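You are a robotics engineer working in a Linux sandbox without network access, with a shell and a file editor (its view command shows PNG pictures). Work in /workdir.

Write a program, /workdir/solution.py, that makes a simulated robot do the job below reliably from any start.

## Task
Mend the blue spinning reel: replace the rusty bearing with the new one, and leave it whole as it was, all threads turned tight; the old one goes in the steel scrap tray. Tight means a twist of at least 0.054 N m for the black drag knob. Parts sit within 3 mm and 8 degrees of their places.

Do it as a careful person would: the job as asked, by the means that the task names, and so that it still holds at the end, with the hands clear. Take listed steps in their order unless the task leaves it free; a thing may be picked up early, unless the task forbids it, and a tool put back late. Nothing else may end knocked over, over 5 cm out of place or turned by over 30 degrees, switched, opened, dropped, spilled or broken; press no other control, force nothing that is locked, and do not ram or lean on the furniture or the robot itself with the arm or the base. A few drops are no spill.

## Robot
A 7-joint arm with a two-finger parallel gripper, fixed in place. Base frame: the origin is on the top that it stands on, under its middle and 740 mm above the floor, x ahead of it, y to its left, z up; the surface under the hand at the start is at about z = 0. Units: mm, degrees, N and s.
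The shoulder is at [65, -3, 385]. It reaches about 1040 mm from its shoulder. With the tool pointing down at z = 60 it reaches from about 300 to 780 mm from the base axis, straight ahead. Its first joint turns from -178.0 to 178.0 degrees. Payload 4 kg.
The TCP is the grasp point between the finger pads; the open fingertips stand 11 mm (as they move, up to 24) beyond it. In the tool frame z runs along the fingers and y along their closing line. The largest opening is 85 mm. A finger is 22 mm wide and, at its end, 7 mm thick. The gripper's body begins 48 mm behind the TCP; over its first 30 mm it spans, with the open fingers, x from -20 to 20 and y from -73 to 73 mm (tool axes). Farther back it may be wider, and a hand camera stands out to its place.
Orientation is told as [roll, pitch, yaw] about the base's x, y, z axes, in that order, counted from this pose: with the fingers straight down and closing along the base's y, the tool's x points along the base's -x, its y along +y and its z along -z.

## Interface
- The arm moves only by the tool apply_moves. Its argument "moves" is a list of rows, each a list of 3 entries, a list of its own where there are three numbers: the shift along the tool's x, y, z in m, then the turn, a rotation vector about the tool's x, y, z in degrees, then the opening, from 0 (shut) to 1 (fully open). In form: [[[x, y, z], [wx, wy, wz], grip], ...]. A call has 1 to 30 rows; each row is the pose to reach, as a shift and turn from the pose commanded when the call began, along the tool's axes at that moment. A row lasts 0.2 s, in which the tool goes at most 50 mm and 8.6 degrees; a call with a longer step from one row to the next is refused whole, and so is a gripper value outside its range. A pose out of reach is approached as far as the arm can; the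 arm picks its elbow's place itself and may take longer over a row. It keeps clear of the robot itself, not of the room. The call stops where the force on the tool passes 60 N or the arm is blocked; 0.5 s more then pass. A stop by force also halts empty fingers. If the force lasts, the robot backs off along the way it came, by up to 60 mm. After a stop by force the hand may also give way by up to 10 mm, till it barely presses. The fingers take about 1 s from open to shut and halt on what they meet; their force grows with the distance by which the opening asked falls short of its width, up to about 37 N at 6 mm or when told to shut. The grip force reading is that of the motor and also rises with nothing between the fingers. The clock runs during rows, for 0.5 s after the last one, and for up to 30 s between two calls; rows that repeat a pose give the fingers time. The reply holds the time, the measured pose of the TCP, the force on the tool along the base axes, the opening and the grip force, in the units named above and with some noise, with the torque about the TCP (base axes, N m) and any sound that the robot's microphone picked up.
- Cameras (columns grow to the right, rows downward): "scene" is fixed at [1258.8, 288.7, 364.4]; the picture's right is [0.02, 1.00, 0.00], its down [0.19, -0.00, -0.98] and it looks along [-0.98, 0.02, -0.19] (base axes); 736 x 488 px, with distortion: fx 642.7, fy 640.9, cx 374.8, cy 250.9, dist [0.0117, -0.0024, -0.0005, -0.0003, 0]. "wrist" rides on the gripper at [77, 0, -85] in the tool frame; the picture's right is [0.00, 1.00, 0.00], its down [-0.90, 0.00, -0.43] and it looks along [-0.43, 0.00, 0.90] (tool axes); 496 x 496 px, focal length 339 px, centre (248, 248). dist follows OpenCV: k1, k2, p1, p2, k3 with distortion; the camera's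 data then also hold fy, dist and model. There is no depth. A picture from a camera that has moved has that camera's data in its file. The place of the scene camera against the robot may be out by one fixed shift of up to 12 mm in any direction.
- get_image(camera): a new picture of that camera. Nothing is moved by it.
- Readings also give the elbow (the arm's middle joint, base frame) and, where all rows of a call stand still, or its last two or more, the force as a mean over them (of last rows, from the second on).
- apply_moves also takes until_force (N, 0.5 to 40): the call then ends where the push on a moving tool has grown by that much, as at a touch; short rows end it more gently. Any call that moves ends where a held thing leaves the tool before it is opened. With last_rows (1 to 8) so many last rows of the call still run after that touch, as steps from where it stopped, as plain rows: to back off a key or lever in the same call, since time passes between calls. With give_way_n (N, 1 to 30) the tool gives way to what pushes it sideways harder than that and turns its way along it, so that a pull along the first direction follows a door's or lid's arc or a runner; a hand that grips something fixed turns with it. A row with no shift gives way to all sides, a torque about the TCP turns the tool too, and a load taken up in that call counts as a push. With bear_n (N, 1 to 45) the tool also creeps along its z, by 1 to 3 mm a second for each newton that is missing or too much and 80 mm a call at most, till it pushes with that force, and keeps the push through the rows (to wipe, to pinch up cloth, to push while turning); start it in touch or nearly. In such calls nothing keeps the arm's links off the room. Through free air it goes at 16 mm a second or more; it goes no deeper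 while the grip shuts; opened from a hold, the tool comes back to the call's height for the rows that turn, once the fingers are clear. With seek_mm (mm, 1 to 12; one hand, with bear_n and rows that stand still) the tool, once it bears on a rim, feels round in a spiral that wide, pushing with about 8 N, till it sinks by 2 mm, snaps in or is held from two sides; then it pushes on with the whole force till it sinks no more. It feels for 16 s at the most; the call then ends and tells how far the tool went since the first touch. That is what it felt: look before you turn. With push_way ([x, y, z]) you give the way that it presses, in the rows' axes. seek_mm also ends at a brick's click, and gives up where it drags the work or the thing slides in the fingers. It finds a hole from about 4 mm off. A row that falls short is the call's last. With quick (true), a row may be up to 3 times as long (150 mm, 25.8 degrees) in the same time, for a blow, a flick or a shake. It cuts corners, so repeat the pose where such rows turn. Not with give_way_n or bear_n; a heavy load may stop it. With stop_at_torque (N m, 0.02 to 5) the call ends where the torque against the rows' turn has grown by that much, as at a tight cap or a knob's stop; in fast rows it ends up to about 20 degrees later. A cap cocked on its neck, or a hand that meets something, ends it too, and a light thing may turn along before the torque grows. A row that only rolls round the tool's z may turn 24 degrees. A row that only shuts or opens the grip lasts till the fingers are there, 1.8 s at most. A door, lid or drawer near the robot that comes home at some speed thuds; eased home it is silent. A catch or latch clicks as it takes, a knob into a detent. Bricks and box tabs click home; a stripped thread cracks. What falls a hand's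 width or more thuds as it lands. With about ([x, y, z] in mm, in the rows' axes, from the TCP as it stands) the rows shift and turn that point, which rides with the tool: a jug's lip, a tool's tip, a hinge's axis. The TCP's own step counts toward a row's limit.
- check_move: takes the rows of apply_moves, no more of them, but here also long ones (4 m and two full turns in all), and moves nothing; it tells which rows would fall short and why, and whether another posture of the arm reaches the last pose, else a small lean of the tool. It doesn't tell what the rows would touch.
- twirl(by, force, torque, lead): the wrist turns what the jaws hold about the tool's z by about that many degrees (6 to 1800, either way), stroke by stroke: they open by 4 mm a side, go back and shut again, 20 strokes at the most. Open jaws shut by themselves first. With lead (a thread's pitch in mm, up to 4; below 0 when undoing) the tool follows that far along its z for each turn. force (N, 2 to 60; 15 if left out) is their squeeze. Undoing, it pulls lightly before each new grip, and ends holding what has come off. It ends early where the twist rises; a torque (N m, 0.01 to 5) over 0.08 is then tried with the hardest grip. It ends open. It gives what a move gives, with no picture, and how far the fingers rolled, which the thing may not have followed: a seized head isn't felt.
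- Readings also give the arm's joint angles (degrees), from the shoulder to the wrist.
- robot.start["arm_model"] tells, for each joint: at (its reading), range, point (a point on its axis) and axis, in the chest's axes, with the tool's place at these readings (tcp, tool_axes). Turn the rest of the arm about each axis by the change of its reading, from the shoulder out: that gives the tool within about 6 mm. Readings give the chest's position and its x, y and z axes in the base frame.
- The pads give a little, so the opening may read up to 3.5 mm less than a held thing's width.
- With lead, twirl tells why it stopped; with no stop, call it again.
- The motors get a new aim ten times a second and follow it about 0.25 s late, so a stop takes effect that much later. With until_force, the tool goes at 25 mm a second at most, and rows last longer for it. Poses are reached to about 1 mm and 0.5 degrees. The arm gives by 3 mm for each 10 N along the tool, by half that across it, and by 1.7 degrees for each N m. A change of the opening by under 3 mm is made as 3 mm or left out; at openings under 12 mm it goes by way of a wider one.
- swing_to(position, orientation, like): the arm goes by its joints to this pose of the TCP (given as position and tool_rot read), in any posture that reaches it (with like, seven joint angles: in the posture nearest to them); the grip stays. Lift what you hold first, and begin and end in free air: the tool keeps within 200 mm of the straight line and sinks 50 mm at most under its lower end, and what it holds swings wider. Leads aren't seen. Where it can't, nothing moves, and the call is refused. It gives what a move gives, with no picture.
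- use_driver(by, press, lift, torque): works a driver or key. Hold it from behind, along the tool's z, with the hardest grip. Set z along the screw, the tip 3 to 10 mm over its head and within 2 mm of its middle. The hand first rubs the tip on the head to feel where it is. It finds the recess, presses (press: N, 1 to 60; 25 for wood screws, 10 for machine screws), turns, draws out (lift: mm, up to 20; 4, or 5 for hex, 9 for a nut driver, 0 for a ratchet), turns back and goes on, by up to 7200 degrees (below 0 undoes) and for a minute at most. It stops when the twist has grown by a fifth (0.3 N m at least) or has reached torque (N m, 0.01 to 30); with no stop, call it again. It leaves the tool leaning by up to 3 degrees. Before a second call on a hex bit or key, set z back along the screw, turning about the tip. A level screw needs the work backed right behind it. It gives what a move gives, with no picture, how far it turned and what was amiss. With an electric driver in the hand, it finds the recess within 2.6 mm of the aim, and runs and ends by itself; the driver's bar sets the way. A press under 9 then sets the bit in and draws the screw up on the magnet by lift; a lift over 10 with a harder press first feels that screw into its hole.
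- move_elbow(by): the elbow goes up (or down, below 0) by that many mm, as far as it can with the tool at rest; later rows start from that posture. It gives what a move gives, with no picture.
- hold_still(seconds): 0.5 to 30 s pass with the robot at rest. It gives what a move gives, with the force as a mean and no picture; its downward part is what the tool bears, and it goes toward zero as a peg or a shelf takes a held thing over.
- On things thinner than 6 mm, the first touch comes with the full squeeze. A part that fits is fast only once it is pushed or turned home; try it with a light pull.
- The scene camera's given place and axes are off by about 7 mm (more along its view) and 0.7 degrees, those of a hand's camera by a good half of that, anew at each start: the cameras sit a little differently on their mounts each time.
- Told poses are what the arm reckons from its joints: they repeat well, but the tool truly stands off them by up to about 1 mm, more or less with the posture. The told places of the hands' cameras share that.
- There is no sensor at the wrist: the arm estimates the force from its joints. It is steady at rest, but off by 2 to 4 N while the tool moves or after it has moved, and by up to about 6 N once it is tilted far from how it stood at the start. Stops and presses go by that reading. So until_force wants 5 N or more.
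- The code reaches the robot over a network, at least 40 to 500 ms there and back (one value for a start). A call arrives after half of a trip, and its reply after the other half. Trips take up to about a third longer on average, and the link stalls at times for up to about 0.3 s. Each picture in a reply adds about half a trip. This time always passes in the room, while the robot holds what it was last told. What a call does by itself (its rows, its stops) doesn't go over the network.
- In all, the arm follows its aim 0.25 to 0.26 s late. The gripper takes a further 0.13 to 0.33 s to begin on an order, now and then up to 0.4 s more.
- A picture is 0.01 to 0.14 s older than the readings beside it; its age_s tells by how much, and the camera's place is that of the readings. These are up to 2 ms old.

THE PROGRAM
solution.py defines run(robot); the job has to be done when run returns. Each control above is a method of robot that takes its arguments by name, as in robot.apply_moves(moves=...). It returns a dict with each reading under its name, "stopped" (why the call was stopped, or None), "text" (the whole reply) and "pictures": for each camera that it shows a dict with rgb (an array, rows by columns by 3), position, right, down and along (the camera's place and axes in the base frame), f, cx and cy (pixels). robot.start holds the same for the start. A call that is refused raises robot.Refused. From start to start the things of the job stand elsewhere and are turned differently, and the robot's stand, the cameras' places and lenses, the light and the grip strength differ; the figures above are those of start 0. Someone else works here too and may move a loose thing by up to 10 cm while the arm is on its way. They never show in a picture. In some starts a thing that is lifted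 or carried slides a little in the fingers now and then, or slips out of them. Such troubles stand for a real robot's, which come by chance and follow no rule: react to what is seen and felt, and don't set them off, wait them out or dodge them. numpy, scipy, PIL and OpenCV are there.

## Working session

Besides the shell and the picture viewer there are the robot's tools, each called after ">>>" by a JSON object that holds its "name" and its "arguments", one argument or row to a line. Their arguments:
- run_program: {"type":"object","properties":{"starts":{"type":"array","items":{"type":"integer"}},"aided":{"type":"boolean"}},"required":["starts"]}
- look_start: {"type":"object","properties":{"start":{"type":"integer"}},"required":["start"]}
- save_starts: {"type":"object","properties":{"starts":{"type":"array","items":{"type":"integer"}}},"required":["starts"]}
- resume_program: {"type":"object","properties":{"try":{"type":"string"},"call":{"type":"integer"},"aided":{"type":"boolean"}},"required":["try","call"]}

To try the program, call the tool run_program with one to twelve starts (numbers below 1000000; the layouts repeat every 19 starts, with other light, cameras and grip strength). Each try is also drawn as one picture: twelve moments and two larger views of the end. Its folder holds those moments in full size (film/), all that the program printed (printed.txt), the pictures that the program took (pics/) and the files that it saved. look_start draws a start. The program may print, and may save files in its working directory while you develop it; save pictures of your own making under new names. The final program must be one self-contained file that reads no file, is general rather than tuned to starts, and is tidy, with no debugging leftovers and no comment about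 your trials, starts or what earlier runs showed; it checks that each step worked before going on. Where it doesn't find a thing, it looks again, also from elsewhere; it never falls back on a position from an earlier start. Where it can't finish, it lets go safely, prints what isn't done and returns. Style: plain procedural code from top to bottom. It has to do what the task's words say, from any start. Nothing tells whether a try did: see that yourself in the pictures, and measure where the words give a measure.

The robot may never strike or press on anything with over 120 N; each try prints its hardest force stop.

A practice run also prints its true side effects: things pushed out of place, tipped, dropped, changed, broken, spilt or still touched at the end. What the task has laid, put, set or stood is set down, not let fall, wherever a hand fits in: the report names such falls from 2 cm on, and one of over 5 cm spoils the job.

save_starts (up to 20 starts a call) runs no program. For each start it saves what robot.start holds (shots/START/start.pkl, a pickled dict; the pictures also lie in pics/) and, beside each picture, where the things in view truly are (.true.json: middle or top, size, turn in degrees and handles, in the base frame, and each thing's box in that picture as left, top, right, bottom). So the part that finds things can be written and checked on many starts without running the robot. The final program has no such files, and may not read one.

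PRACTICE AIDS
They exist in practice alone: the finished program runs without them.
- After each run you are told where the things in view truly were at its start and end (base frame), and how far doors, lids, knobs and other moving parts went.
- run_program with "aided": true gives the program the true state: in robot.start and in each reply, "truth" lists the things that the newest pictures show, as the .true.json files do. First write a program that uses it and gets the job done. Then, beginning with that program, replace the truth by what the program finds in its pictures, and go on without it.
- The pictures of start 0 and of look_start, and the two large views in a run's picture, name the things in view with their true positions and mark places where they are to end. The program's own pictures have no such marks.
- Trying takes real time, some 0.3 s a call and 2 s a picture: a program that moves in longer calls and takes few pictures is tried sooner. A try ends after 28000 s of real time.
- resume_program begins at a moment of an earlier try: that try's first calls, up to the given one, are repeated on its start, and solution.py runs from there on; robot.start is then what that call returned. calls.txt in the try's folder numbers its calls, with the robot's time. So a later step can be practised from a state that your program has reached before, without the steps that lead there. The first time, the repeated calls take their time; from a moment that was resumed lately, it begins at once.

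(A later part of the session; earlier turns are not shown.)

```bash
cd /workdir; grep -v -E "^   \.|touch$" runs/029_start57/log.txt | cut -c1-260 | head -150
```

```text
===== find the reel, the tray and the new bearing
===== take off the drag knob
===== take off the spool
===== take off the click gear
===== put the rusty bearing in the scrap tray
===== fit the new bearing
PIC 1 new [490, 398, 18] t0 y172 | gear [384, 174, 18] t0 y30 | spool [519, 280, 38] t0 y30 | knob [275, 181, 22] t0 y-79 | rusty [574, 438, 22] t0 y105 | reel [369, 305, 94] t0 y45 | tray [574, 435, 24] t0 y-73
  is_part collar [407.61 316.01 128.  ] [0. 0. 1.] [0.66] [0.66]
PIC 2 new [490, 398, 18] t0 y172 | gear [384, 174, 18] t0 y30 | spool [519, 280, 38] t0 y30 | knob [275, 181, 22] t0 y-79 | rusty [574, 438, 22] t0 y105 | reel [369, 305, 94] t0 y45 | tray [574, 435, 24] t0 y-73
  likely new bearing 1.10 [490.29 398.93  23.  ]
  likely new bearing 0.52 [336.44 346.68  23.  ]
  likely new bearing 0.48 [574.52 438.6   23.  ]
PIC 3 new [490, 398, 18] t0 y172 | gear [384, 174, 18] t0 y30 | spool [519, 280, 38] t0 y30 | knob [275, 181, 22] t0 y-79 | rusty [574, 438, 22] t0 y105 | tray [574, 435, 24] t0 y-73 | reel [369, 305, 94] t0 y45
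  flat new bearing 1.29 [490.26 399.16  21.  ]
  is_part new bearing [490.55 398.86  23.  ] [0. 0. 1.] [0.89 0.88] [0.89 0.84]
grasp new bearing offset=[ 0.   0.  21.4] yaw=185.00 lean=0.00 slide=0.00 bite=3.00 room=5.83 cost=20.34 hold=4.50 width=19.70 opening=32.00 square=True
PIC 4 new [490, 398, 18] t0 y172 | gear [384, 174, 18] t0 y30 | spool [519, 280, 38] t0 y30 | knob [275, 181, 22] t0 y-79 | rusty [574, 438, 22] t0 y105 | tray [574, 435, 24] t0 y-73 | reel [369, 305, 94] t0 y45
  again [ 0.5  -0.03  0.  ]
  is_part new bearing [491.05 398.83  23.  ] [0. 0. 1.] [0.82 0.89] [0.93 0.86]
PIC 5 new [490, 398, 18] t0 y172 | gear [384, 174, 18] t0 y30 | spool [519, 280, 38] t0 y30 | knob [275, 181, 22] t0 y-79 | rusty [574, 438, 22] t0 y105 | tray [574, 435, 24] t0 y-73 | reel [369, 305, 94] t0 y45
  again [-0.1  -0.05  0.  ]
  is_part new bearing [490.94 398.78  23.  ] [0. 0. 1.] [0.85 0.82] [0.92 0.93]
PIC 6 new [406, 318, 210] t1 y121 | gear [384, 174, 18] t0 y30 | spool [519, 280, 38] t0 y30 | knob [275, 181, 22] t0 y-79 | rusty [574, 438, 22] t0 y105 | reel [369, 305, 94] t0 y45 | tray [574, 435, 24] t0 y-73
in hand new bearing 1.26 [-1.88 -1.09  0.  ]
spot new bearing [469.5 428.5  14. ] offset=[ 0.   0.  21.4] yaw=195.00 lean=0.00 slide=0.00 bite=3.00 room=14.62 cost=3.16
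PIC 7 new [467, 428, 210] t1 y-179 | gear [384, 174, 18] t0 y30 | spool [519, 280, 38] t0 y30 | knob [275, 181, 22] t0 y-79 | rusty [574, 438, 22] t0 y105 | tray [574, 435, 24] t0 y-73 | reel [369, 305, 94] t0 y45
  taken 0 1789
PIC 8 new [467, 428, 18] t0 y-179 | gear [384, 174, 18] t0 y30 | spool [519, 280, 38] t0 y30 | knob [275, 181, 22] t0 y-79 | rusty [574, 438, 22] t0 y105 | reel [369, 305, 94] t0 y45 | tray [574, 435, 24] t0 y-73
  is_part collar [407.68 315.81 128.  ] [0. 0. 1.] [0.64] [0.67]
PIC 9 new [467, 428, 18] t0 y-179 | gear [384, 174, 18] t0 y30 | spool [519, 280, 38] t0 y30 | knob [275, 181, 22] t0 y-79 | rusty [574, 438, 22] t0 y105 | tray [574, 435, 24] t0 y-73 | reel [369, 305, 94] t0 y45
  likely new bearing 1.09 [468.33 429.13  23.  ]
PIC 10 new [467, 428, 18] t0 y-179 | gear [384, 174, 18] t0 y30 | spool [519, 280, 38] t0 y30 | knob [275, 181, 22] t0 y-79 | rusty [574, 438, 22] t0 y105 | tray [574, 435, 24] t0 y-73 | reel [369, 305, 94] t0 y45
  flat new bearing 1.30 [468.18 429.27  21.  ]
  is_part new bearing [468.48 428.98  23.  ] [0. 0. 1.] [0.88 0.89] [0.88 0.83]
grasp new bearing offset=[ 0.   0.  21.4] yaw=200.20 lean=0.00 slide=0.00 bite=3.00 room=15.32 cost=2.61 hold=4.50 width=19.70 opening=32.00 square=True
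PIC 11 new [467, 428, 18] t0 y-179 | gear [384, 174, 18] t0 y30 | spool [519, 280, 38] t0 y30 | knob [275, 181, 22] t0 y-79 | rusty [574, 438, 22] t0 y105 | tray [574, 435, 24] t0 y-73 | reel [369, 305, 94] t0 y45
  again [-0.09  0.37  0.  ]
  is_part new bearing [468.39 429.34  23.  ] [0. 0. 1.] [0.78 0.85] [0.91 0.76]
PIC 12 new [467, 428, 18] t0 y-179 | gear [384, 174, 18] t0 y30 | spool [519, 280, 38] t0 y30 | knob [275, 181, 22] t0 y-79 | rusty [574, 438, 22] t0 y105 | tray [574, 435, 24] t0 y-73 | reel [369, 305, 94] t0 y45
  again [ 0.14 -0.19  0.  ]
  is_part new bearing [468.53 429.15  23.  ] [0. 0. 1.] [0.81 0.77] [0.95 0.9 ]
PIC 13 new [407, 317, 211] t0 y116 | gear [384, 174, 18] t0 y30 | spool [519, 280, 38] t0 y30 | knob [275, 181, 22] t0 y-79 | rusty [574, 438, 22] t0 y105 | reel [369, 305, 94] t0 y45 | tray [574, 435, 24] t0 y-73
in hand new bearing 1.26 [-1.83 -0.97  0.  ]
seated new bearing 0.00
PIC 14 new [407, 315, 133] t0 y116 | gear [384, 174, 18] t0 y30 | spool [519, 280, 38] t0 y30 | knob [275, 181, 22] t0 y-79 | rusty [574, 438, 22] t0 y105 | reel [369, 305, 94] t0 y45 | tray [574, 435, 24] t0 y-73
PIC 15 new [407, 315, 133] t0 y116 | gear [384, 174, 18] t0 y30 | spool [519, 280, 38] t0 y30 | knob [275, 181, 22] t0 y-79 | rusty [574, 438, 22] t0 y105 | reel [369, 305, 94] t0 y45 | tray [574, 435, 24] t0 y-73
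height on shaft new bearing [ 0.13  0.35 -1.  ] 1.04 0.56
  is_part new bearing [407.81 316.16 136.  ] [0. 0. 1.] [0.59 0.7 ] [0.72 0.89]
===== fit the click gear
PIC 16 new [407, 315, 133] t0 y116 | gear [384, 174, 18] t0 y30 | spool [519, 280, 38] t0 y30 | knob [275, 181, 22] t0 y-79 | rusty [574, 438, 22] t0 y105 | reel [369, 305, 94] t0 y45 | tray [574, 435, 24] t0 y-73
  is_part new bearing [408.15 315.93 137.  ] [0. 0. 1.] [0.52] [0.7]
PIC 17 new [407, 315, 133] t0 y116 | gear [384, 174, 18] t0 y30 | spool [519, 280, 38] t0 y30 | knob [275, 181, 22] t0 y-79 | rusty [574, 438, 22] t0 y105 | reel [369, 305, 94] t0 y45 | tray [574, 435, 24] t0 y-73
  likely click gear 1.15 [384.88 175.84  23.  ]
  likely click gear 0.49 [529.89 272.44  23.  ]
PIC 18 new [407, 315, 133] t0 y116 | gear [384, 174, 18] t0 y30 | spool [519, 280, 38] t0 y30 | knob [275, 181, 22] t0 y-79 | rusty [574, 438, 22] t0 y105 | reel [369, 305, 94] t0 y45 | tray [574, 435, 24] t0 y-73
  flat click gear 1.18 [384.68 175.7   21.  ]
  is_part click gear [385.11 175.5   23.  ] [0. 0. 1.] [0.76 0.8 ] [0.92 0.76]
grasp click gear offset=[ 0.    0.   21.09] yaw=125.00 lean=0.00 slide=0.00 bite=3.00 room=15.32 cost=0.40 hold=4.50 width=24.30 opening=36.00 square=True
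PIC 19 new [407, 315, 133] t0 y116 | gear [384, 174, 18] t0 y30 | spool [519, 280, 38] t0 y30 | knob [275, 181, 22] t0 y-79 | rusty [574, 438, 22] t0 y105 | reel [369, 305, 94] t0 y45 | tray [574, 435, 24] t0 y-73
  again [-0.25 -0.57  0.  ]
  is_part click gear [384.86 174.94  23.  ] [0. 0. 1.] [0.7  0.76] [0.83 0.76]
PIC 20 new [407, 315, 133] t0 y116 | gear [384, 174, 18] t0 y30 | spool [519, 280, 38] t0 y30 | knob [275, 181, 22] t0 y-79 | rusty [574, 438, 22] t0 y105 | reel [369, 305, 94] t0 y45 | tray [574, 435, 24] t0 y-73
  again [ 0.18 -0.11  0.  ]
  is_part click gear [385.04 174.83  23.  ] [0. 0. 1.] [0.73 0.69] [0.74 0.84]
PIC 21 new [407, 315, 133] t0 y116 | gear [409, 316, 211] t0 y41 | spool [519, 280, 38] t0 y30 | knob [275, 181, 22] t0 y-79 | rusty [574, 438, 22] t0 y105 | reel [369, 305, 94] t0 y45 | tray [574, 435, 24] t0 y-73
in hand click gear 0.97 [ 0.78 -0.69 -0.  ]
seated click gear 0.10
PIC 22 new [407, 315, 133] t0 y116 | gear [407, 315, 141] t0 y40 | spool [519, 280, 38] t0 y30 | knob [275, 181, 22] t0 y-79 | rusty [574, 438, 22] t0 y105 | reel [369, 305, 94] t0 y45 | tray [574, 435, 24] t0 y-73
PIC 23 new [407, 315, 133] t0 y116 | gear [407, 315, 141] t0 y40 | spool [519, 280, 38] t0 y30 | knob [275, 181, 22] t0 y-79 | rusty [574, 438, 22] t0 y105 | reel [369, 305, 94] t0 y45 | tray [574, 435, 24] t0 y-73
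height on shaft click gear [-0.47  0.17  0.  ] 1.01 0.06
  is_part click gear [407.67 316.1  146.  ] [0. 0. 1.] [0.53 0.64] [0.76 0.95]
===== fit the spool
PIC 24 new [407, 315, 133] t0 y116 | gear [407, 315, 141] t0 y40 | spool [519, 280, 38] t0 y30 | knob [275, 181, 22] t0 y-79 | rusty [574, 438, 22] t0 y105 | reel [369, 305, 94] t0 y45 | tray [574, 435, 24] t0 y-73
  is_part click gear [407.67 315.56 146.  ] [0. 0. 1.] [0.44] [0.74]
PIC 25 new [407, 315, 133] t0 y116 | gear [407, 315, 141] t0 y40 | spool [519, 280, 38] t0 y30 | knob [275, 181, 22] t0 y-79 | rusty [574, 438, 22] t0 y105 | reel [369, 305, 94] t0 y45 | tray [574, 435, 24] t0 y-73
  likely spool 1.11 [520.1  281.39  58.5 ]
PIC 26 new [407, 315, 133] t0 y116 | gear [407, 315, 141] t0 y40 | spool [519, 280, 38] t0 y30 | knob [275, 181, 22] t0 y-79 | rusty [574, 438, 22] t0 y105 | reel [369, 305, 94] t0 y45 | tray [574, 435, 24] t0 y-73
  flat spool 1.05 [520.03 281.28  58.5 ]
  is_part spool [520.04 281.31  58.5 ] [0. 0. 1.] [0.67 0.61] [0.99 0.8 ]
grasp spool offset=[ 0.    0.   17.04] yaw=130.00 lean=0.00 slide=0.00 bite=3.00 room=14.96 cost=0.28 hold=39.00 width=56.30 opening=72.00 square=True
PIC 27 new [407, 315, 133] t0 y116 | gear [407, 315, 141] t0 y40 | spool [519, 280, 38] t0 y30 | knob [275, 181, 22] t0 y-79 | rusty [574, 438, 22] t0 y105 | reel [369, 305, 94] t0 y45 | tray [574, 435, 24] t0 y-73
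  again [ 0.16 -0.54  0.  ]
  is_part spool [520.2  280.77  58.5 ] [0. 0. 1.] [0.59 0.6 ] [0.8 0.8]
PIC 28 new [407, 315, 133] t0 y116 | gear [407, 315, 141] t0 y40 | spool [519, 280, 38] t0 y30 | knob [275, 181, 22] t0 y-79 | rusty [574, 438, 22] t0 y105 | reel [369, 305, 94] t0 y45 | tray [574, 435, 24] t0 y-73
  again [-0.11 -0.15  0.  ]
  is_part spool [520.08 280.62  58.5 ] [0. 0. 1.] [0.62 0.59] [0.76 0.8 ]
PIC 29 new [407, 315, 133] t0 y116 | gear [407, 315, 141] t0 y40 | spool [409, 316, 220] t0 y35 | knob [275, 181, 22] t0 y-79 | rusty [574, 438, 22] t0 y105 | reel [369, 305, 94] t0 y45 | tray [574, 435, 24] t0 y-73
in hand spool 0.66 [ 0.26 -1.    0.  ]
seated spool -0.20
PIC 30 new [407, 315, 133] t0 y116 | gear [407, 315, 141] t0 y41 | spool [407, 316, 148] t0 y45 | knob [275, 181, 22] t0 y-79 | rusty [574, 438, 22] t0 y105 | reel [369, 305, 94] t0 y45 | tray [574, 435, 24] t0 y-73
PIC 31 new [407, 315, 133] t0 y116 | gear [407, 315, 141] t0 y41 | spool [407, 316, 148] t0 y45 | knob [275, 181, 22] t0 y-79 | rusty [574, 438, 22] t0 y105 | reel [369, 305, 94] t0 y45 | tray [574, 435, 24] t0 y-73
height on shaft spool [-0.17  0.95 -1.  ] 0.76 0.08
  is_part spool [407.5  316.51 168.5 ] [0. 0. 1.] [0.52 0.54] [0.56 0.38]
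===== screw the drag knob tight
PIC 32 new [407, 315, 133] t0 y116 | gear [407, 315, 141] t0 y41 | spool [407, 316, 148] t0 y45 | knob [275, 181, 22] t0 y-79 | rusty [574, 438, 22] t0 y105 | reel [369, 305, 94] t0 y45 | tray [574, 435, 24] t0 y-73
  is_part spool [407.99 317.22 169.5 ] [0. 0. 1.] [0.47] [0.4]
PIC 33 new [407, 315, 133] t0 y116 | gear [407, 315, 141] t0 y41 | spool [407, 316, 148] t0 y45 | knob [275, 181, 22] t0 y-79 | rusty [574, 438, 22] t0 y105 | reel [369, 305, 94] t0 y45
  likely drag knob 0.96 [274.65 183.13  19.  ]
  likely drag knob 0.61 [313.12 253.8   19.  ]
  likely drag knob 0.61 [341.51 321.37  19.  ]
PIC 34 new [407, 315, 133] t0 y116 | gear [407, 315, 141] t0 y41 | spool [407, 316, 148] t0 y45 | knob [275, 181, 22] t0 y-79 | rusty [574, 438, 22] t0 y105 | reel [369, 305, 94] t0 y45 | tray [574, 435, 24] t0 y-73
  flat drag knob 0.99 [275.35 183.07  21.  ]
  is_part drag knob [275.19 182.7   19.  ] [0. 0. 1.] [0.69 0.67] [0.61 0.67]
grasp drag knob offset=[-0.23  1.21 22.63] yaw=280.91 lean=-7.50 slide=1.73 bite=1.81 room=8.17 cost=63.38 hold=10.80 width=6.50 opening=24.00 square=False
PIC 35 new [407, 315, 133] t0 y116 | gear [407, 315, 141] t0 y41 | spool [407, 316, 148] t0 y45 | knob [275, 181, 22] t0 y-79 | rusty [574, 438, 22] t0 y105 | reel [369, 305, 94] t0 y45 | tray [574, 435, 24] t0 y-73
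  again [-0.3  -0.64  0.  ]
  is_part drag knob [274.89 182.05  19.  ] [0. 0. 1.] [0.61 0.63] [0.46 0.68]
PIC 36 new [407, 315, 133] t0 y116 | gear [407, 315, 141] t0 y41 | spool [407, 316, 148] t0 y45 | knob [275, 181, 22] t0 y-79 | rusty [574, 438, 22] t0 y105 | reel [369, 305, 94] t0 y45 | tray [574, 435, 24] t0 y-73
  again [0.  0.1 0. ]
  is_part drag knob [274.9  182.15  19.  ] [0. 0. 1.] [0.56 0.61] [0.62 0.45]
spot drag knob [434.15 209.3   14.  ] offset=[ 1.02 -0.69 22.63] yaw=145.91 lean=-7.50 slide=1.73 bite=1.81 room=24.80 cost=5.40
PIC 37 new [407, 315, 133] t0 y116 | gear [407, 315, 141] t0 y41 | spool [407, 316, 148] t0 y45 | knob [435, 209, 201] t8 y146 | rusty [574, 438, 22] t0 y105 | reel [369, 305, 94] t0 y45 | tray [574, 435, 24] t0 y-73
  taken 0 3073
PIC 38 new [407, 315, 133] t0 y116 | gear [407, 315, 141] t0 y41 | spool [407, 316, 148] t0 y45 | knob [433, 210, 22] t0 y146 | rusty [574, 438, 22] t0 y105 | reel [369, 305, 94] t0 y45 | tray [574, 435, 24] t0 y-73
  likely drag knob 0.87 [433.48 211.17  19.  ]
  likely drag knob 0.61 [346.93 329.3   19.  ]
  likely drag knob 0.61 [398.65 301.8   19.  ]
PIC 39 new [407, 315, 133] t0 y116 | gear [407, 315, 141] t0 y41 | spool [407, 316, 148] t0 y45 | knob [433, 210, 22] t0 y146 | rusty [574, 438, 22] t0 y105 | reel [369, 305, 94] t0 y45 | tray [574, 435, 24] t0 y-73
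  flat drag knob 0.96 [434.18 210.71  21.  ]
  is_part drag knob [433.85 210.94  19.  ] [0. 0. 1.] [0.6  0.62] [0.57 0.78]
grasp drag knob offset=[ 0.   0.  21.4] yaw=145.88 lean=0.00 slide=0.00 bite=3.00 room=11.86 cost=6.29 hold=10.80 width=6.50 opening=24.00 square=True
PIC 40 new [407, 315, 133] t0 y116 | gear [407, 315, 141] t0 y41 | spool [407, 316, 148] t0 y45 | knob [433, 210, 22] t0 y146 | rusty [574, 438, 22] t0 y105 | reel [369, 305, 94] t0 y45 | tray [574, 435, 24] t0 y-73
  again [0.01 0.06 0.  ]
  is_part drag knob [433.87 211.    19.  ] [0. 0. 1.] [0.67 0.63] [0.78 0.78]
PIC 41 new [407, 315, 133] t0 y116 | gear [407, 315, 141] t0 y41 | spool [407, 316, 148] t0 y45 | knob [433, 210, 22] t0 y146 | rusty [574, 438, 22] t0 y105 | reel [369, 305, 94] t0 y45 | tray [574, 435, 24] t0 y-73
  again [-0.14 -0.19  0.  ]
  is_part drag knob [433.73 210.81  19.  ] [0. 0. 1.] [0.55 0.66] [0.83 0.78]
PIC 42 new [407, 315, 133] t0 y116 | gear [407, 315, 141] t0 y41 | spool [407, 316, 148] t0 y45 | knob [408, 317, 208] t0 y-162 | rusty [574, 438, 22] t0 y105 | reel [369, 305, 94] t0 y45 | tray [574, 435, 24] t0 y-73
in hand drag knob 0.48 [-0.25 -0.83 -0.  ]
knob touch 174.00
pull 0.00 [1.4, -1.2, -3.4] 4.60
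     >> stopped in row 25: the torque grew by the amount asked; the commanded pose is now the measured one
twist 225.50 0.18 0.00 6.80 0.00
twist 224.00 0.59 0.00 6.80 0.00
PRINT The drag knob is tight: 0.59 N m.
PIC 43 new [408, 316, 133] t0 y116 | gear [408, 316, 141] t0 y41 | spool [408, 316, 148] t0 y45 | knob [408, 316, 177] t0 y-134 | rusty [574, 438, 22] t0 y105 | reel [370, 306, 94] t0 y45 | tray [575, 436, 24] t0 y-73
PIC 44 new [408, 316, 133] t0 y116 | gear [408, 316, 141] t0 y41 | spool [408, 316, 148] t0 y45 | knob [408, 316, 177] t0 y-134 | rusty [574, 438, 22] t0 y105 | reel [370, 306, 94] t0 y45 | tray [575, 436, 24] t0 y-73
height on shaft drag knob [ 0.14 -0.32  0.  ] 0.96 0.44
  is_part drag knob [408.13 316.9  174.  ] [0. 0. 1.] [0.68 0.69] [0.6 0.5]
PRINT The reel is mended.
CPU 13.42 wall 670.86
```

View /workdir/runs/029_start57/film.png

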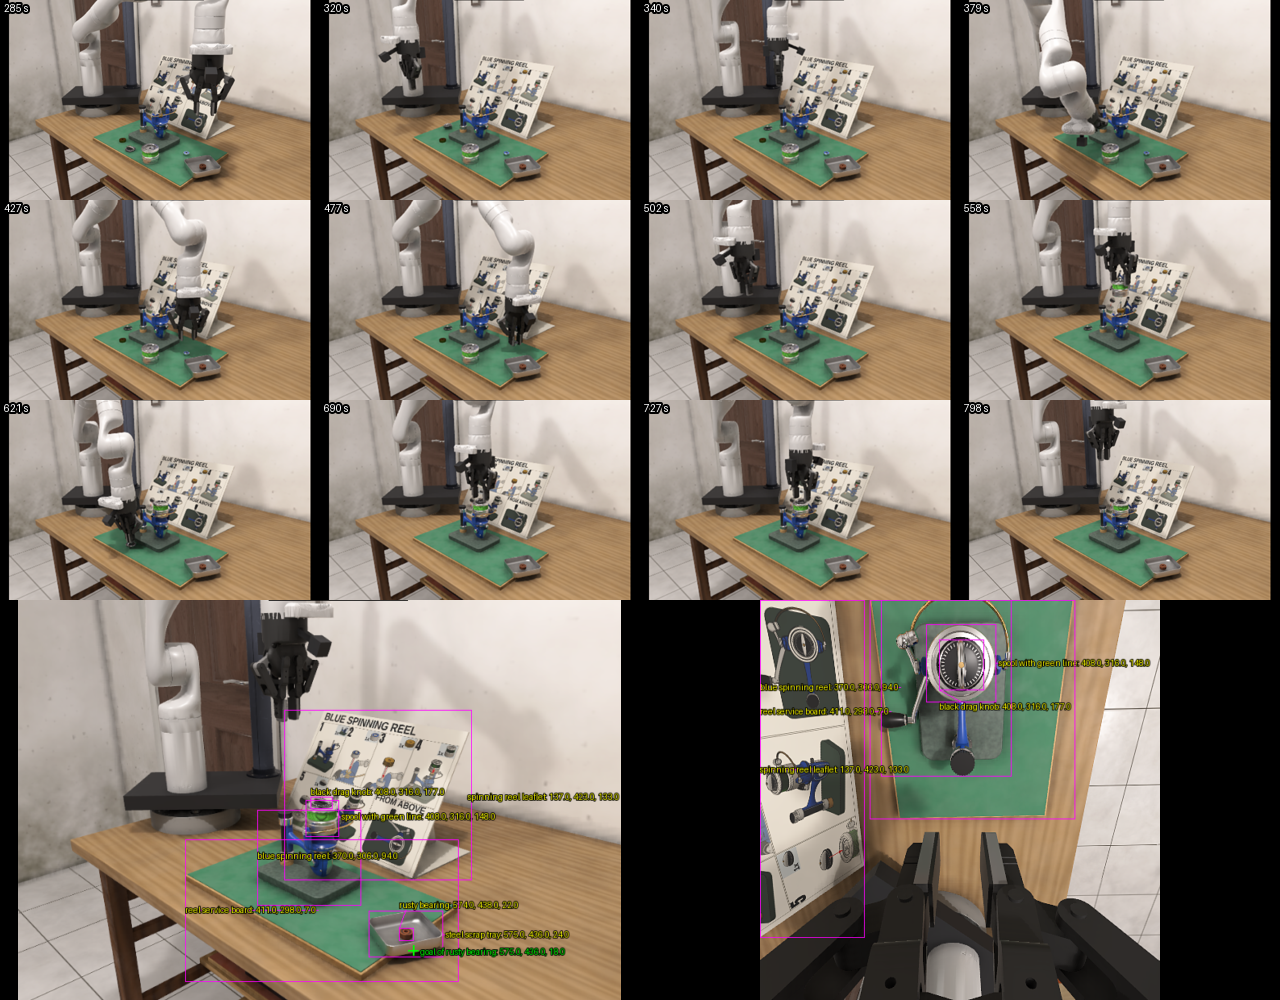

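```bash
cd /workdir && ls runs/028_start57 | head -30; cat runs/028_start57/printed.txt; grep -n -E "^PIC|PRINT|=====" runs/028_start57/log.txt | cut -c1-240 | head -60; head -20 runs/028_start57/calls.txt; tail -5 runs/028_start57/calls.txt; sed -n '/^_run2/,$p' runs/028_start57/solution.py
```

```text
calls.txt
film
film.png
log.txt
p001.pkl
p002.pkl
p003.pkl
p004.pkl
p005.pkl
p006.pkl
p007.pkl
p008.pkl
p009.pkl
p010.pkl
p011.pkl
p012.pkl
p013.pkl
p014.pkl
p015.pkl
p016.pkl
p017.pkl
p018.pkl
pics
printed.txt
solution.py
flip failed new bearing there is no room to grip the new bearing
Could not fit the new bearing: stop.
Not done: fit the new bearing; fit the click gear; fit the spool; screw the drag knob tight.
1:===== find the reel, the tray and the new bearing
2:===== take off the drag knob
3:===== take off the spool
4:===== take off the click gear
5:===== put the rusty bearing in the scrap tray
6:===== fit the new bearing
9:PIC 1 new [490, 398, 18] t0 y172 | gear [384, 174, 18] t0 y30 | spool [519, 280, 38] t0 y30 | knob [449, 209, 22] t0 y57 | reel [369, 305, 94] t0 y45 | tray [574, 435, 24] t0 y-73
14:PIC 2 new [490, 398, 18] t0 y172 | gear [384, 174, 18] t0 y30 | spool [519, 280, 38] t0 y30 | knob [449, 209, 22] t0 y57 | reel [369, 305, 94] t0 y45 | tray [574, 435, 24] t0 y-73
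22:PIC 3 new [490, 398, 18] t0 y172 | gear [384, 174, 18] t0 y30 | spool [519, 280, 38] t0 y30 | knob [449, 209, 22] t0 y57 | rusty [574, 438, 22] t0 y105 | reel [369, 305, 94] t0 y45 | tray [574, 435, 24] t0 y-73
26:PIC 4 new [490, 398, 18] t0 y172 | gear [384, 174, 18] t0 y30 | spool [519, 280, 38] t0 y30 | knob [449, 209, 22] t0 y57 | rusty [574, 438, 22] t0 y105 | reel [369, 305, 94] t0 y45 | tray [574, 435, 24] t0 y-73
45:PIC 5 new [490, 398, 18] t0 y172 | gear [384, 174, 18] t0 y30 | spool [519, 280, 38] t0 y30 | knob [323, 141, 22] t142 y180 | reel [369, 305, 94] t0 y45 | tray [574, 435, 24] t0 y-73
48:PIC 6 new [490, 398, 18] t0 y172 | gear [384, 174, 18] t0 y30 | spool [519, 280, 38] t0 y30 | knob [323, 141, 22] t142 y180 | reel [369, 305, 94] t0 y45 | tray [574, 435, 24] t0 y-73
51:PIC 7 new [490, 398, 18] t0 y172 | gear [384, 174, 18] t0 y30 | spool [519, 280, 38] t0 y30 | knob [323, 141, 22] t142 y180 | reel [369, 305, 94] t0 y45 | tray [574, 435, 24] t0 y-73
53:PIC 8 new [490, 398, 18] t0 y172 | gear [384, 174, 18] t0 y30 | spool [519, 280, 38] t0 y30 | knob [323, 141, 22] t142 y180 | reel [369, 305, 94] t0 y45
55:PIC 9 new [490, 398, 18] t0 y172 | gear [384, 174, 18] t0 y30 | spool [519, 280, 38] t0 y30 | knob [323, 141, 22] t142 y180 | reel [369, 305, 94] t0 y45 | tray [574, 435, 24] t0 y-73
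60:PIC 10 new [490, 398, 18] t0 y172 | gear [384, 174, 18] t0 y30 | spool [519, 280, 38] t0 y30 | knob [323, 141, 22] t142 y180 | reel [369, 305, 94] t0 y45 | tray [574, 435, 24] t0 y-73
68:PIC 11 new [490, 398, 18] t0 y172 | gear [384, 174, 18] t0 y30 | spool [519, 280, 38] t0 y30 | knob [323, 141, 22] t142 y180 | reel [369, 305, 94] t0 y45 | tray [574, 435, 24] t0 y-73
72:PIC 12 new [490, 398, 18] t0 y172 | gear [384, 174, 18] t0 y30 | spool [519, 280, 38] t0 y30 | knob [323, 141, 22] t142 y180 | reel [369, 305, 94] t0 y45 | tray [574, 435, 24] t0 y-73
92:PIC 13 new [490, 398, 18] t0 y172 | gear [437, 200, 18] t180 y-115 | spool [519, 280, 38] t0 y30 | knob [323, 141, 22] t142 y180 | reel [369, 305, 94] t0 y45 | tray [574, 435, 24] t0 y-73
95:PIC 14 new [490, 398, 18] t0 y172 | gear [437, 200, 18] t180 y-115 | spool [519, 280, 38] t0 y30 | knob [323, 141, 22] t142 y180 | reel [369, 305, 94] t0 y45 | tray [574, 435, 24] t0 y-73
98:PIC 15 new [490, 398, 18] t0 y172 | gear [437, 200, 18] t180 y-115 | spool [519, 280, 38] t0 y30 | knob [323, 141, 22] t142 y180 | reel [369, 305, 94] t0 y45 | tray [574, 435, 24] t0 y-73
101:PIC 16 new [490, 398, 18] t0 y172 | gear [437, 200, 18] t180 y-115 | spool [519, 280, 38] t0 y30 | knob [323, 141, 22] t142 y180 | rusty [574, 438, 22] t0 y105 | reel [369, 305, 94] t0 y45 | tray [574, 435, 24] t0 y-73
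104:PIC 17 new [490, 398, 18] t0 y172 | spool [519, 280, 38] t0 y30 | knob [323, 141, 22] t142 y180 | rusty [574, 438, 22] t0 y105 | tray [574, 435, 24] t0 y-73 | reel [369, 305, 94] t0 y45
109:PIC 18 new [490, 398, 18] t0 y172 | gear [437, 200, 18] t180 y-115 | spool [519, 280, 38] t0 y30 | knob [323, 141, 22] t142 y180 | rusty [574, 438, 22] t0 y105 | reel [369, 305, 94] t0 y45 | tray [574, 435, 24] t0 y-73
112:PRINT flip failed new bearing there is no room to grip the new bearing
113:PRINT Could not fit the new bearing: stop.
116:PRINT Not done: fit the new bearing; fit the click gear; fit the spool; screw the drag knob tight.
1 0.1 s get_image
2 0.4 s get_image
3 1.5 s apply_moves
4 8.4 s swing_to
5 9.2 s apply_moves
6 9.4 s get_image
7 10.6 s apply_moves
8 10.8 s get_image
9 15.7 s apply_moves
10 15.9 s get_image
11 19.5 s apply_moves
12 19.7 s get_image
13 23.9 s apply_moves
14 24.1 s get_image
15 26.0 s apply_moves
16 26.2 s get_image
17 30.4 s apply_moves
18 30.6 s get_image
19 33.0 s apply_moves
20 33.8 s apply_moves
226 413.5 s get_image
227 415.3 s apply_moves
228 415.4 s get_image
229 417.1 s apply_moves
230 417.9 s apply_moves
_run2 = run
def run(robot):
    start = dict(robot.start)
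    start.setdefault("arm_model", {'point': [[60.0, 0.0, -128.3], [64.6, -2.8, 0.0], [106.6, 53.8, 198.4], [137.4, 116.5, 396.9], [217.3, 293.7, 321.3], [260.6, 382.4, 282.8], [260.7, 382.8, 115.3]]})
    start["arm_model"] = dict(start["arm_model"], at=start["joint angles"])
    class R:
        def __getattr__(s, n): return start if n == "start" else getattr(robot, n)
    _run2(R())
_attempt = attempt; _K = [0]
def attempt(step, *parts):
    _K[0] += 1
    if _K[0] == 1:
        S.links = np.array([420.787, 314.483, 309.601])
        S.shoulder = np.array([60.1, 0.0, 384.7])
        S.reel, S.board, S.tray, S.camera_error = np.array([407.9, 315.701, 45.0]), np.array([412.934, 301.221, 45.0]), np.array([574.357, 437.796, 110.0]), np.array([-0.288, -0.931, -3.073, -0.034, 0.059, -0.064])
        S.places = {'new bearing': np.array([490.021, 398.096, 14.0]), 'drag knob': np.array([448.289, 209.297, 14.0]), 'spool': np.array([519.0, 280.008, 14.0]), 'click gear': np.array([384.649, 173.942, 14.0]), 'rusty bearing': np.array([574.716, 439.098, 18.0])}
        S.last_seen = dict(S.places); S.stack = []; S.grip = min(1.0, S.reply["width"] / 85); S.first_turns = {'drag knob': S.reel[2], 'spool': S.reel[2] + 20}
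        pass
    if _K[0] > 5: _attempt(step, *parts)
_go = grip_options
def flip_all():
    global grip_options
    for name in ("drag knob", "click gear", "new bearing"):
        grip_options = lambda *a: [o for o in _go(*a) if o[2] > 50 and o[4] > 0]
        try:
            pick_up(name, False)
            grip_options = _go
            S.held.lean = -45; S.held.hold = 24; S.held.square = False
            spot, position, pose = free_spot()
            dbg("flip", spot, pose)
            come_before(position, pose.yaw, pose.lean, 45)
            move(position); let_go(); withdraw()
            S.places[name] = S.last_seen[name] = spot
            ps = [look_at(spot, 2)]
            for _ in range(3): ps.append(look_at(spot, 28, unlike=ps[1:], apart=0.8))
        except (Setback, GiveUp) as e:
            print("flip failed", name, e); draw_back()
        grip_options = _go
    raise SystemExit
_a2 = attempt
def attempt(step, *parts):
    if _K[0] == 5:
        try: flip_all()
        except SystemExit: raise GiveUp("stop")
    _a2(step, *parts)
```

```bash
cd /workdir && sed -n 165,235p runs/028_start57/calls.txt; grep -n "" runs/028_start57/log.txt | cut -c1-220 | tail -100
```

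```text
165 308.2 s apply_moves
166 311.5 s apply_moves
167 313.3 s apply_moves
168 315.6 s apply_moves
169 321.0 s apply_moves
170 323.0 s apply_moves
171 324.3 s apply_moves
172 325.4 s apply_moves
173 326.3 s apply_moves
174 327.6 s apply_moves
175 329.4 s apply_moves
176 331.5 s apply_moves
177 333.2 s apply_moves
178 333.4 s get_image
179 335.3 s apply_moves
180 336.2 s apply_moves
181 336.4 s get_image
182 340.4 s apply_moves
183 341.3 s apply_moves
184 341.5 s get_image
185 345.1 s apply_moves
186 345.3 s get_image
187 348.0 s apply_moves
188 348.2 s get_image
189 350.6 s apply_moves
190 350.8 s get_image
191 353.6 s apply_moves
192 355.9 s apply_moves
193 358.1 s apply_moves
194 359.4 s apply_moves
195 359.5 s get_image
196 362.5 s apply_moves
197 362.7 s get_image
198 364.3 s apply_moves
199 365.8 s apply_moves
200 366.6 s apply_moves
201 369.9 s apply_moves
202 371.6 s apply_moves
203 373.9 s apply_moves
204 379.4 s apply_moves
205 381.2 s apply_moves
206 382.5 s apply_moves
207 383.6 s apply_moves
208 384.9 s apply_moves
209 386.5 s apply_moves
210 388.6 s apply_moves
211 389.5 s apply_moves
212 391.2 s apply_moves
213 392.1 s apply_moves
214 392.2 s get_image
215 394.1 s apply_moves
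216 394.9 s apply_moves
217 395.1 s get_image
218 400.3 s apply_moves
219 401.2 s apply_moves
220 401.4 s get_image
221 408.2 s apply_moves
222 409.5 s apply_moves
223 409.6 s get_image
224 412.5 s apply_moves
225 413.4 s apply_moves
226 413.5 s get_image
227 415.3 s apply_moves
228 415.4 s get_image
229 417.1 s apply_moves
230 417.9 s apply_moves
18:   . apply 15  296.40 (641) [474.9, 115.3, 230.8] [-0.1, 0.3, -74.8] F [0.9, 2.3, 0.5] Tz 0.04 w 30.70 j [-4, -28, 72]
19:   . apply 1  297.70 (643) [474.5, 115.2, 231.2] [-0.2, 0.3, -75.3] F [0.8, 2.4, -0.6] Tz 0.03 w 46.80 j [-4, -28, 72]
20:   . apply 7  299.80 (645) [475.0, 115.4, 104.5] [-0.3, 52.8, -75.7] F [1.8, 2.3, -0.3] Tz 0.29 w 46.80 j [-43, -49, 115]
21:   . apply 3  301.10 (646) [462.8, 157.8, 71.3] [-0.5, 52.7, -75.7] F [0.8, 1.3, -0.3] Tz 0.17 w 46.80 j [-39, -48, 114]
22:PIC 3 new [490, 398, 18] t0 y172 | gear [384, 174, 18] t0 y30 | spool [519, 280, 38] t0 y30 | knob [449, 209, 22] t0 y57 | rusty [574, 438, 22] t0 y105 | reel [369, 305, 94] t0 y45 | tray [574, 435, 24] t0 y-73
23:  again [-0.68  0.23  0.  ]
24:  is_part drag knob [448.55 210.5   19.  ] [0. 0. 1.] [0.63 0.62] [0.63 0.82]
25:   . apply 9 {'until_force': 7.0} 303.90 (650) [454.8, 185.5, 49.5] [-0.5, 52.7, -75.6] F [3.3, 1.4, -0.6] Tz 0.48 w 46.80 j [-36, -48, 114]
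26:PIC 4 new [490, 398, 18] t0 y172 | gear [384, 174, 18] t0 y30 | spool [519, 280, 38] t0 y30 | knob [449, 209, 22] t0 y57 | rusty [574, 438, 22] t0 y105 | reel [369, 305, 94] t0 y45 | tray [574, 435, 24] t0 y-73
27:  again [ 0.08 -0.28  0.  ]
28:  is_part drag knob [448.63 210.21  19.  ] [0. 0. 1.] [0.63 0.62] [0.58 0.62]
29:   . apply 5 {'until_force': 7.0} 305.90 (652) [451.4, 200.6, 38.1] [-0.4, 52.7, -75.6] F [1.1, -0.1, -1.0] Tz 0.19 w 46.80 j [-34, -47, 114]
30:   . apply 1  307.40 (654) [451.0, 200.8, 38.1] [-0.4, 52.7, -75.6] F [0.8, -0.2, -0.7] Tz 0.14 w 34.30 j [-34, -47, 114]
31:   . apply 1 {'until_force': 7.0} 308.20 (656) [451.0, 200.7, 40.2] [-0.4, 52.7, -75.6] F [0.8, 0.3, -2.6] Tz 0.13 w 34.30 j [-34, -47, 114]
32:   . apply 13 {'until_force': 9.0} 311.50 (660) [461.7, 162.3, 70.5] [-0.4, 52.7, -75.6] F [-0.4, 2.6, -1.9] Tz -0.02 w 34.30 j [-38, -48, 114]
33:flip [321.01 166.87  14.  ] offset=[  5.5  -20.52   8.5 ] yaw=105.00 lean=-45 slide=-9.01 bite=2.34 room=16.78 cost=7.20
34:   . apply 3  313.30 (663) [474.2, 115.5, 104.9] [-0.4, 52.7, -75.6] F [0.4, 2.6, -2.2] Tz 0.08 w 34.30 j [-42, -49, 115]
35:   . apply 8  315.60 (666) [475.0, 115.2, 232.1] [0.1, 0.2, -75.2] F [1.9, 1.0, -0.2] Tz -0.05 w 34.30 j [-4, -28, 72]
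36:   . apply 24  321.00 (673) [346.3, 71.6, 231.6] [0.4, -0.3, 104.9] F [2.7, 2.8, -1.0] Tz 0.08 w 34.30 j [28, 17, -80]
37:   . apply 6  323.00 (676) [346.5, 72.4, 124.0] [0.3, -45.4, 104.5] F [0.3, 0.8, -0.4] Tz 0.18 w 34.30 j [-33, -14, -20]
38:   . apply 3  324.30 (678) [334.2, 116.8, 78.1] [0.4, -45.2, 104.5] F [0.0, -0.4, 0.4] Tz -0.01 w 34.30 j [-30, -19, -14]
39:   . apply 2  325.40 (680) [325.4, 148.1, 46.4] [0.3, -45.1, 104.4] F [0.9, 0.7, -1.5] Tz 0.08 w 34.30 j [-30, -24, -10]
40:   . apply 1  326.30 (681) [326.8, 145.6, 46.5] [0.3, -45.1, 105.0] F [1.0, 1.9, -1.5] Tz 0.16 w 34.30 j [-29, -23, -11]
41:   . apply 1  327.60 (684) [326.7, 145.6, 46.5] [-0.4, -45.0, 105.4] F [0.8, 1.9, -1.0] Tz 0.11 w 45.50 j [-30, -24, -10]
42:   . apply 5  329.40 (686) [347.6, 70.3, 124.2] [-0.4, -45.0, 105.4] F [0.4, 3.0, -0.8] Tz 0.19 w 45.50 j [-32, -13, -19]
43:   . apply 7  331.50 (688) [347.6, 70.4, 232.3] [-0.2, -0.2, 105.0] F [2.3, -0.4, -1.0] Tz -0.08 w 45.50 j [28, 18, -80]
44:   . apply 5  333.20 (691) [303.4, 230.1, 232.4] [0.0, 0.0, 105.2] F [1.1, -0.1, -0.5] Tz 0.00 w 45.50 j [54, 13, -111]
45:PIC 5 new [490, 398, 18] t0 y172 | gear [384, 174, 18] t0 y30 | spool [519, 280, 38] t0 y30 | knob [323, 141, 22] t142 y180 | reel [369, 305, 94] t0 y45 | tray [574, 435, 24] t0 y-73
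46:   . apply 5  335.30 (694) [370.3, 96.5, 232.2] [-0.3, -0.3, 125.1] F [1.7, 2.3, 1.2] Tz 0.03 w 45.50 j [26, 11, -65]
47:   . apply 1  336.20 (695) [368.4, 98.6, 232.0] [0.0, 0.2, 125.1] F [2.7, 1.3, 1.1] Tz 0.02 w 45.50 j [27, 12, -67]
48:PIC 6 new [490, 398, 18] t0 y172 | gear [384, 174, 18] t0 y30 | spool [519, 280, 38] t0 y30 | knob [323, 141, 22] t142 y180 | reel [369, 305, 94] t0 y45 | tray [574, 435, 24] t0 y-73
49:   . apply 16  340.40 (700) [356.0, 243.7, 230.8] [0.0, -0.5, -114.9] F [1.7, -0.9, -1.2] Tz -0.06 w 45.50 j [24, -20, 13]
50:   . apply 1  341.30 (701) [356.5, 242.7, 232.2] [-0.1, 0.0, -114.9] F [0.9, 0.4, -0.6] Tz -0.07 w 45.50 j [24, -21, 14]
51:PIC 7 new [490, 398, 18] t0 y172 | gear [384, 174, 18] t0 y30 | spool [519, 280, 38] t0 y30 | knob [323, 141, 22] t142 y180 | reel [369, 305, 94] t0 y45 | tray [574, 435, 24] t0 y-73
52:   . apply 14  345.10 (705) [240.2, 188.2, 231.9] [0.4, -0.3, -14.8] F [2.1, 1.8, 0.1] Tz -0.07 w 45.50 j [2, -53, 92]
53:PIC 8 new [490, 398, 18] t0 y172 | gear [384, 174, 18] t0 y30 | spool [519, 280, 38] t0 y30 | knob [323, 141, 22] t142 y180 | reel [369, 305, 94] t0 y45
54:   . apply 6  348.00 (709) [439.0, 136.2, 233.2] [0.5, 0.0, -35.0] F [1.6, 1.2, 0.3] Tz -0.04 w 45.50 j [-9, -41, 99]
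55:PIC 9 new [490, 398, 18] t0 y172 | gear [384, 174, 18] t0 y30 | spool [519, 280, 38] t0 y30 | knob [323, 141, 22] t142 y180 | reel [369, 305, 94] t0 y45 | tray [574, 435, 24] t0 y-73
56:  likely click gear 1.13 [384.39 176.21  23.  ]
57:  likely click gear 0.49 [530.76 273.04  23.  ]
58:  likely click gear 0.47 [571.24 144.    23.  ]
59:   . apply 4  350.60 (713) [341.2, 207.1, 232.8] [0.5, 0.0, -35.0] F [1.1, -0.2, -0.2] Tz 0.03 w 45.50 j [4, -43, 83]
60:PIC 10 new [490, 398, 18] t0 y172 | gear [384, 174, 18] t0 y30 | spool [519, 280, 38] t0 y30 | knob [323, 141, 22] t142 y180 | reel [369, 305, 94] t0 y45 | tray [574, 435, 24] t0 y-73
61:  flat click gear 1.18 [384.55 175.63  21.  ]
62:  is_part click gear [384.21 175.87  23.  ] [0. 0. 1.] [0.77 0.85] [0.9  0.72]
63:grasp click gear offset=[ 9.64 -6.75 20.39] yaw=325.00 lean=52.50 slide=-9.01 bite=2.34 room=19.84 cost=104.00 hold=4.50 width=24.30 opening=36.00 square=False
64:   . apply 5  353.60 (718) [465.2, 118.3, 232.4] [0.5, 0.0, -35.0] F [0.6, 0.8, 0.9] Tz 0.01 w 45.50 j [-12, -41, 103]
65:   . apply 1  355.90 (720) [465.2, 118.3, 232.4] [0.5, 0.0, -35.0] F [0.6, 0.8, 0.8] Tz 0.01 w 35.60 j [-12, -41, 103]
66:   . apply 7  358.10 (722) [465.3, 119.2, 105.8] [0.5, 52.6, -34.8] F [2.4, 0.3, 0.2] Tz 0.22 w 35.60 j [-22, -46, 131]
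67:   . apply 3  359.40 (724) [429.2, 145.1, 72.6] [0.4, 52.5, -34.8] F [1.9, 0.6, -0.9] Tz 0.14 w 35.60 j [-22, -45, 130]
68:PIC 11 new [490, 398, 18] t0 y172 | gear [384, 174, 18] t0 y30 | spool [519, 280, 38] t0 y30 | knob [323, 141, 22] t142 y180 | reel [369, 305, 94] t0 y45 | tray [574, 435, 24] t0 y-73
69:  again [ 0.39 -0.86  0.  ]
70:  is_part click gear [384.59 175.01  23.  ] [0. 0. 1.] [0.66 0.74] [0.87 0.7 ]
71:   . apply 11 {'until_force': 7.0} 362.50 (728) [402.4, 162.8, 46.9] [0.4, 52.5, -34.9] F [3.1, -0.7, -0.7] Tz 0.16 w 35.60 j [-21, -44, 129]
72:PIC 12 new [490, 398, 18] t0 y172 | gear [384, 174, 18] t0 y30 | spool [519, 280, 38] t0 y30 | knob [323, 141, 22] t142 y180 | reel [369, 305, 94] t0 y45 | tray [574, 435, 24] t0 y-73
73:  again [-0.17 -0.07  0.  ]
74:  is_part click gear [384.42 174.94  23.  ] [0. 0. 1.] [0.67 0.66] [0.95 0.86]
75:   . apply 4 {'until_force': 7.0} 364.30 (730) [394.9, 169.0, 39.3] [0.5, 52.5, -34.9] F [2.7, 0.8, -1.3] Tz 0.24 w 35.60 j [-21, -44, 129]
76:   . apply 1  365.80 (733) [394.9, 169.0, 39.2] [0.4, 52.5, -34.9] F [2.2, 0.4, -1.3] Tz 0.21 w 23.90 j [-21, -44, 129]
77:   . apply 1 {'until_force': 7.0} 366.60 (734) [394.9, 168.7, 41.2] [0.5, 52.4, -34.9] F [1.1, 0.6, -2.8] Tz 0.09 w 23.90 j [-21, -44, 129]
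78:   . apply 13 {'until_force': 9.0} 369.90 (740) [427.3, 145.5, 72.1] [0.5, 52.4, -34.9] F [2.3, 1.9, -3.0] Tz 0.31 w 23.90 j [-22, -45, 130]
79:flip [420.01 209.3   14.  ] offset=[ 17.84 -12.49   9.03] yaw=145.00 lean=-45 slide=-9.01 bite=2.34 room=23.43 cost=7.20
80:   . apply 3  371.60 (744) [465.5, 119.6, 106.8] [0.5, 52.4, -34.8] F [1.3, -0.9, -2.5] Tz -0.11 w 23.90 j [-22, -46, 131]
81:   . apply 8  373.90 (749) [464.6, 119.1, 232.3] [0.4, -0.1, -35.1] F [1.7, 1.2, -1.2] Tz -0.05 w 23.90 j [-12, -41, 102]
82:   . apply 24  379.40 (760) [501.8, 152.3, 232.4] [-0.3, 0.1, 145.3] F [0.4, 0.4, -0.1] Tz -0.01 w 23.90 j [24, 8, -48]
83:   . apply 6  381.20 (763) [502.0, 153.0, 125.1] [-0.4, -44.9, 145.4] F [1.4, -0.2, -1.3] Tz 0.02 w 23.90 j [0, -4, -29]
84:   . apply 3  382.50 (766) [464.0, 179.4, 79.0] [-0.3, -44.8, 145.3] F [1.3, 0.6, -0.7] Tz 0.13 w 23.90 j [2, -5, -27]
85:   . apply 2  383.60 (768) [438.2, 197.0, 47.7] [-0.3, -44.8, 145.3] F [0.7, -0.3, -1.6] Tz -0.05 w 23.90 j [4, -6, -26]
86:   . apply 1  384.90 (770) [438.5, 197.3, 47.8] [-0.3, -44.8, 145.3] F [0.9, -0.3, -1.8] Tz -0.03 w 34.80 j [4, -6, -26]
87:   . apply 5  386.50 (772) [502.1, 151.7, 125.7] [-0.2, -44.7, 145.2] F [1.9, 2.3, -2.4] Tz 0.25 w 34.80 j [0, -4, -29]
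88:   . apply 7  388.60 (774) [502.2, 151.1, 232.9] [-0.3, 0.0, 144.7] F [2.0, 1.6, -0.8] Tz -0.07 w 34.80 j [24, 8, -48]
89:   . apply 1  389.50 (776) [500.9, 153.0, 231.5] [0.1, 0.3, 145.3] F [1.2, 1.6, 0.4] Tz 0.00 w 34.80 j [25, 8, -49]
90:   . apply 5  391.20 (779) [364.2, 247.8, 231.7] [0.0, 0.3, 145.3] F [3.4, 0.0, -0.4] Tz -0.07 w 34.80 j [45, 8, -70]
91:   . apply 1  392.10 (780) [365.4, 247.7, 231.7] [0.3, -0.3, 144.8] F [1.9, -0.1, -0.3] Tz -0.05 w 34.80 j [44, 8, -69]
92:PIC 13 new [490, 398, 18] t0 y172 | gear [437, 200, 18] t180 y-115 | spool [519, 280, 38] t0 y30 | knob [323, 141, 22] t142 y180 | reel [369, 305, 94] t0 y45 | tray [574, 435, 24] t0 y-73
93:   . apply 5  394.10 (783) [489.4, 160.8, 230.9] [0.3, -0.5, 144.8] F [0.3, 1.6, -0.9] Tz -0.01 w 34.80 j [26, 8, -50]
94:   . apply 1  394.90 (784) [488.2, 160.9, 232.2] [-0.2, 0.3, 145.3] F [1.8, 0.1, -1.6] Tz 0.00 w 34.80 j [26, 8, -50]
95:PIC 14 new [490, 398, 18] t0 y172 | gear [437, 200, 18] t180 y-115 | spool [519, 280, 38] t0 y30 | knob [323, 141, 22] t142 y180 | reel [369, 305, 94] t0 y45 | tray [574, 435, 24] t0 y-73
96:   . apply 22  400.30 (791) [371.0, 278.3, 232.3] [0.4, -0.2, -54.6] F [3.7, -1.2, 0.6] Tz -0.09 w 34.80 j [17, -35, 61]
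97:   . apply 1  401.20 (792) [371.8, 277.3, 231.5] [-0.1, 0.1, -55.3] F [1.8, -0.4, 1.1] Tz -0.03 w 34.80 j [17, -35, 61]
98:PIC 15 new [490, 398, 18] t0 y172 | gear [437, 200, 18] t180 y-115 | spool [519, 280, 38] t0 y30 | knob [323, 141, 22] t142 y180 | reel [369, 305, 94] t0 y45 | tray [574, 435, 24] t0 y-73
99:   . apply 30  408.20 (799) [382.8, 146.4, 232.0] [-0.1, -0.2, 86.5] F [1.0, 0.5, 0.9] Tz -0.06 w 34.80 j [42, 23, -105]
100:   . apply 3  409.50 (801) [384.3, 132.0, 231.5] [-0.1, -0.2, 64.6] F [1.2, 2.0, 1.0] Tz -0.01 w 34.80 j [44, 29, -121]
101:PIC 16 new [490, 398, 18] t0 y172 | gear [437, 200, 18] t180 y-115 | spool [519, 280, 38] t0 y30 | knob [323, 141, 22] t142 y180 | rusty [574, 438, 22] t0 y105 | reel [369, 305, 94] t0 y45 | tray [574, 435, 24] t0 y-
102:   . apply 10  412.50 (806) [474.1, 462.4, 231.3] [0.3, 0.0, 104.6] F [1.6, -0.1, 1.3] Tz 0.00 w 34.80 j [55, 16, -116]
103:   . apply 1  413.40 (807) [472.5, 461.4, 231.8] [-0.2, 0.0, 105.0] F [2.0, 0.7, 0.9] Tz -0.03 w 34.80 j [55, 16, -115]
104:PIC 17 new [490, 398, 18] t0 y172 | spool [519, 280, 38] t0 y30 | knob [323, 141, 22] t142 y180 | rusty [574, 438, 22] t0 y105 | tray [574, 435, 24] t0 y-73 | reel [369, 305, 94] t0 y45
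105:  likely new bearing 1.09 [490.03 398.58  23.  ]
106:  likely new bearing 0.49 [340.43 350.46  23.  ]
107:  likely new bearing 0.48 [574.52 438.6   23.  ]
108:   . apply 4  415.30 (810) [503.7, 345.7, 231.6] [-0.2, -0.2, 105.1] F [1.0, 0.8, 0.2] Tz 0.02 w 34.80 j [46, 16, -104]
109:PIC 18 new [490, 398, 18] t0 y172 | gear [437, 200, 18] t180 y-115 | spool [519, 280, 38] t0 y30 | knob [323, 141, 22] t142 y180 | rusty [574, 438, 22] t0 y105 | reel [369, 305, 94] t0 y45 | tray [574, 435, 24] t0 y-
110:  flat new bearing 1.29 [490.19 398.47  23.  ]
111:  is_part new bearing [490.2  398.47  23.  ] [0. 0. 1.] [0.9 0.9] [0.9  0.83]
112:PRINT flip failed new bearing there is no room to grip the new bearing
113:PRINT Could not fit the new bearing: stop.
114:   . apply 3  417.10 (813) [502.9, 345.6, 330.0] [-0.3, 0.0, 105.1] F [1.9, 0.1, -0.3] Tz -0.06 w 34.80 j [47, 17, -106]
115:   . apply 1  417.90 (814) [504.5, 346.6, 330.4] [0.2, -0.2, 105.0] F [1.5, -0.2, 0.5] Tz -0.12 w 34.80 j [46, 17, -105]
116:PRINT Not done: fit the new bearing; fit the click gear; fit the spool; screw the drag knob tight.
117:CPU 3.64 wall 185.42
```

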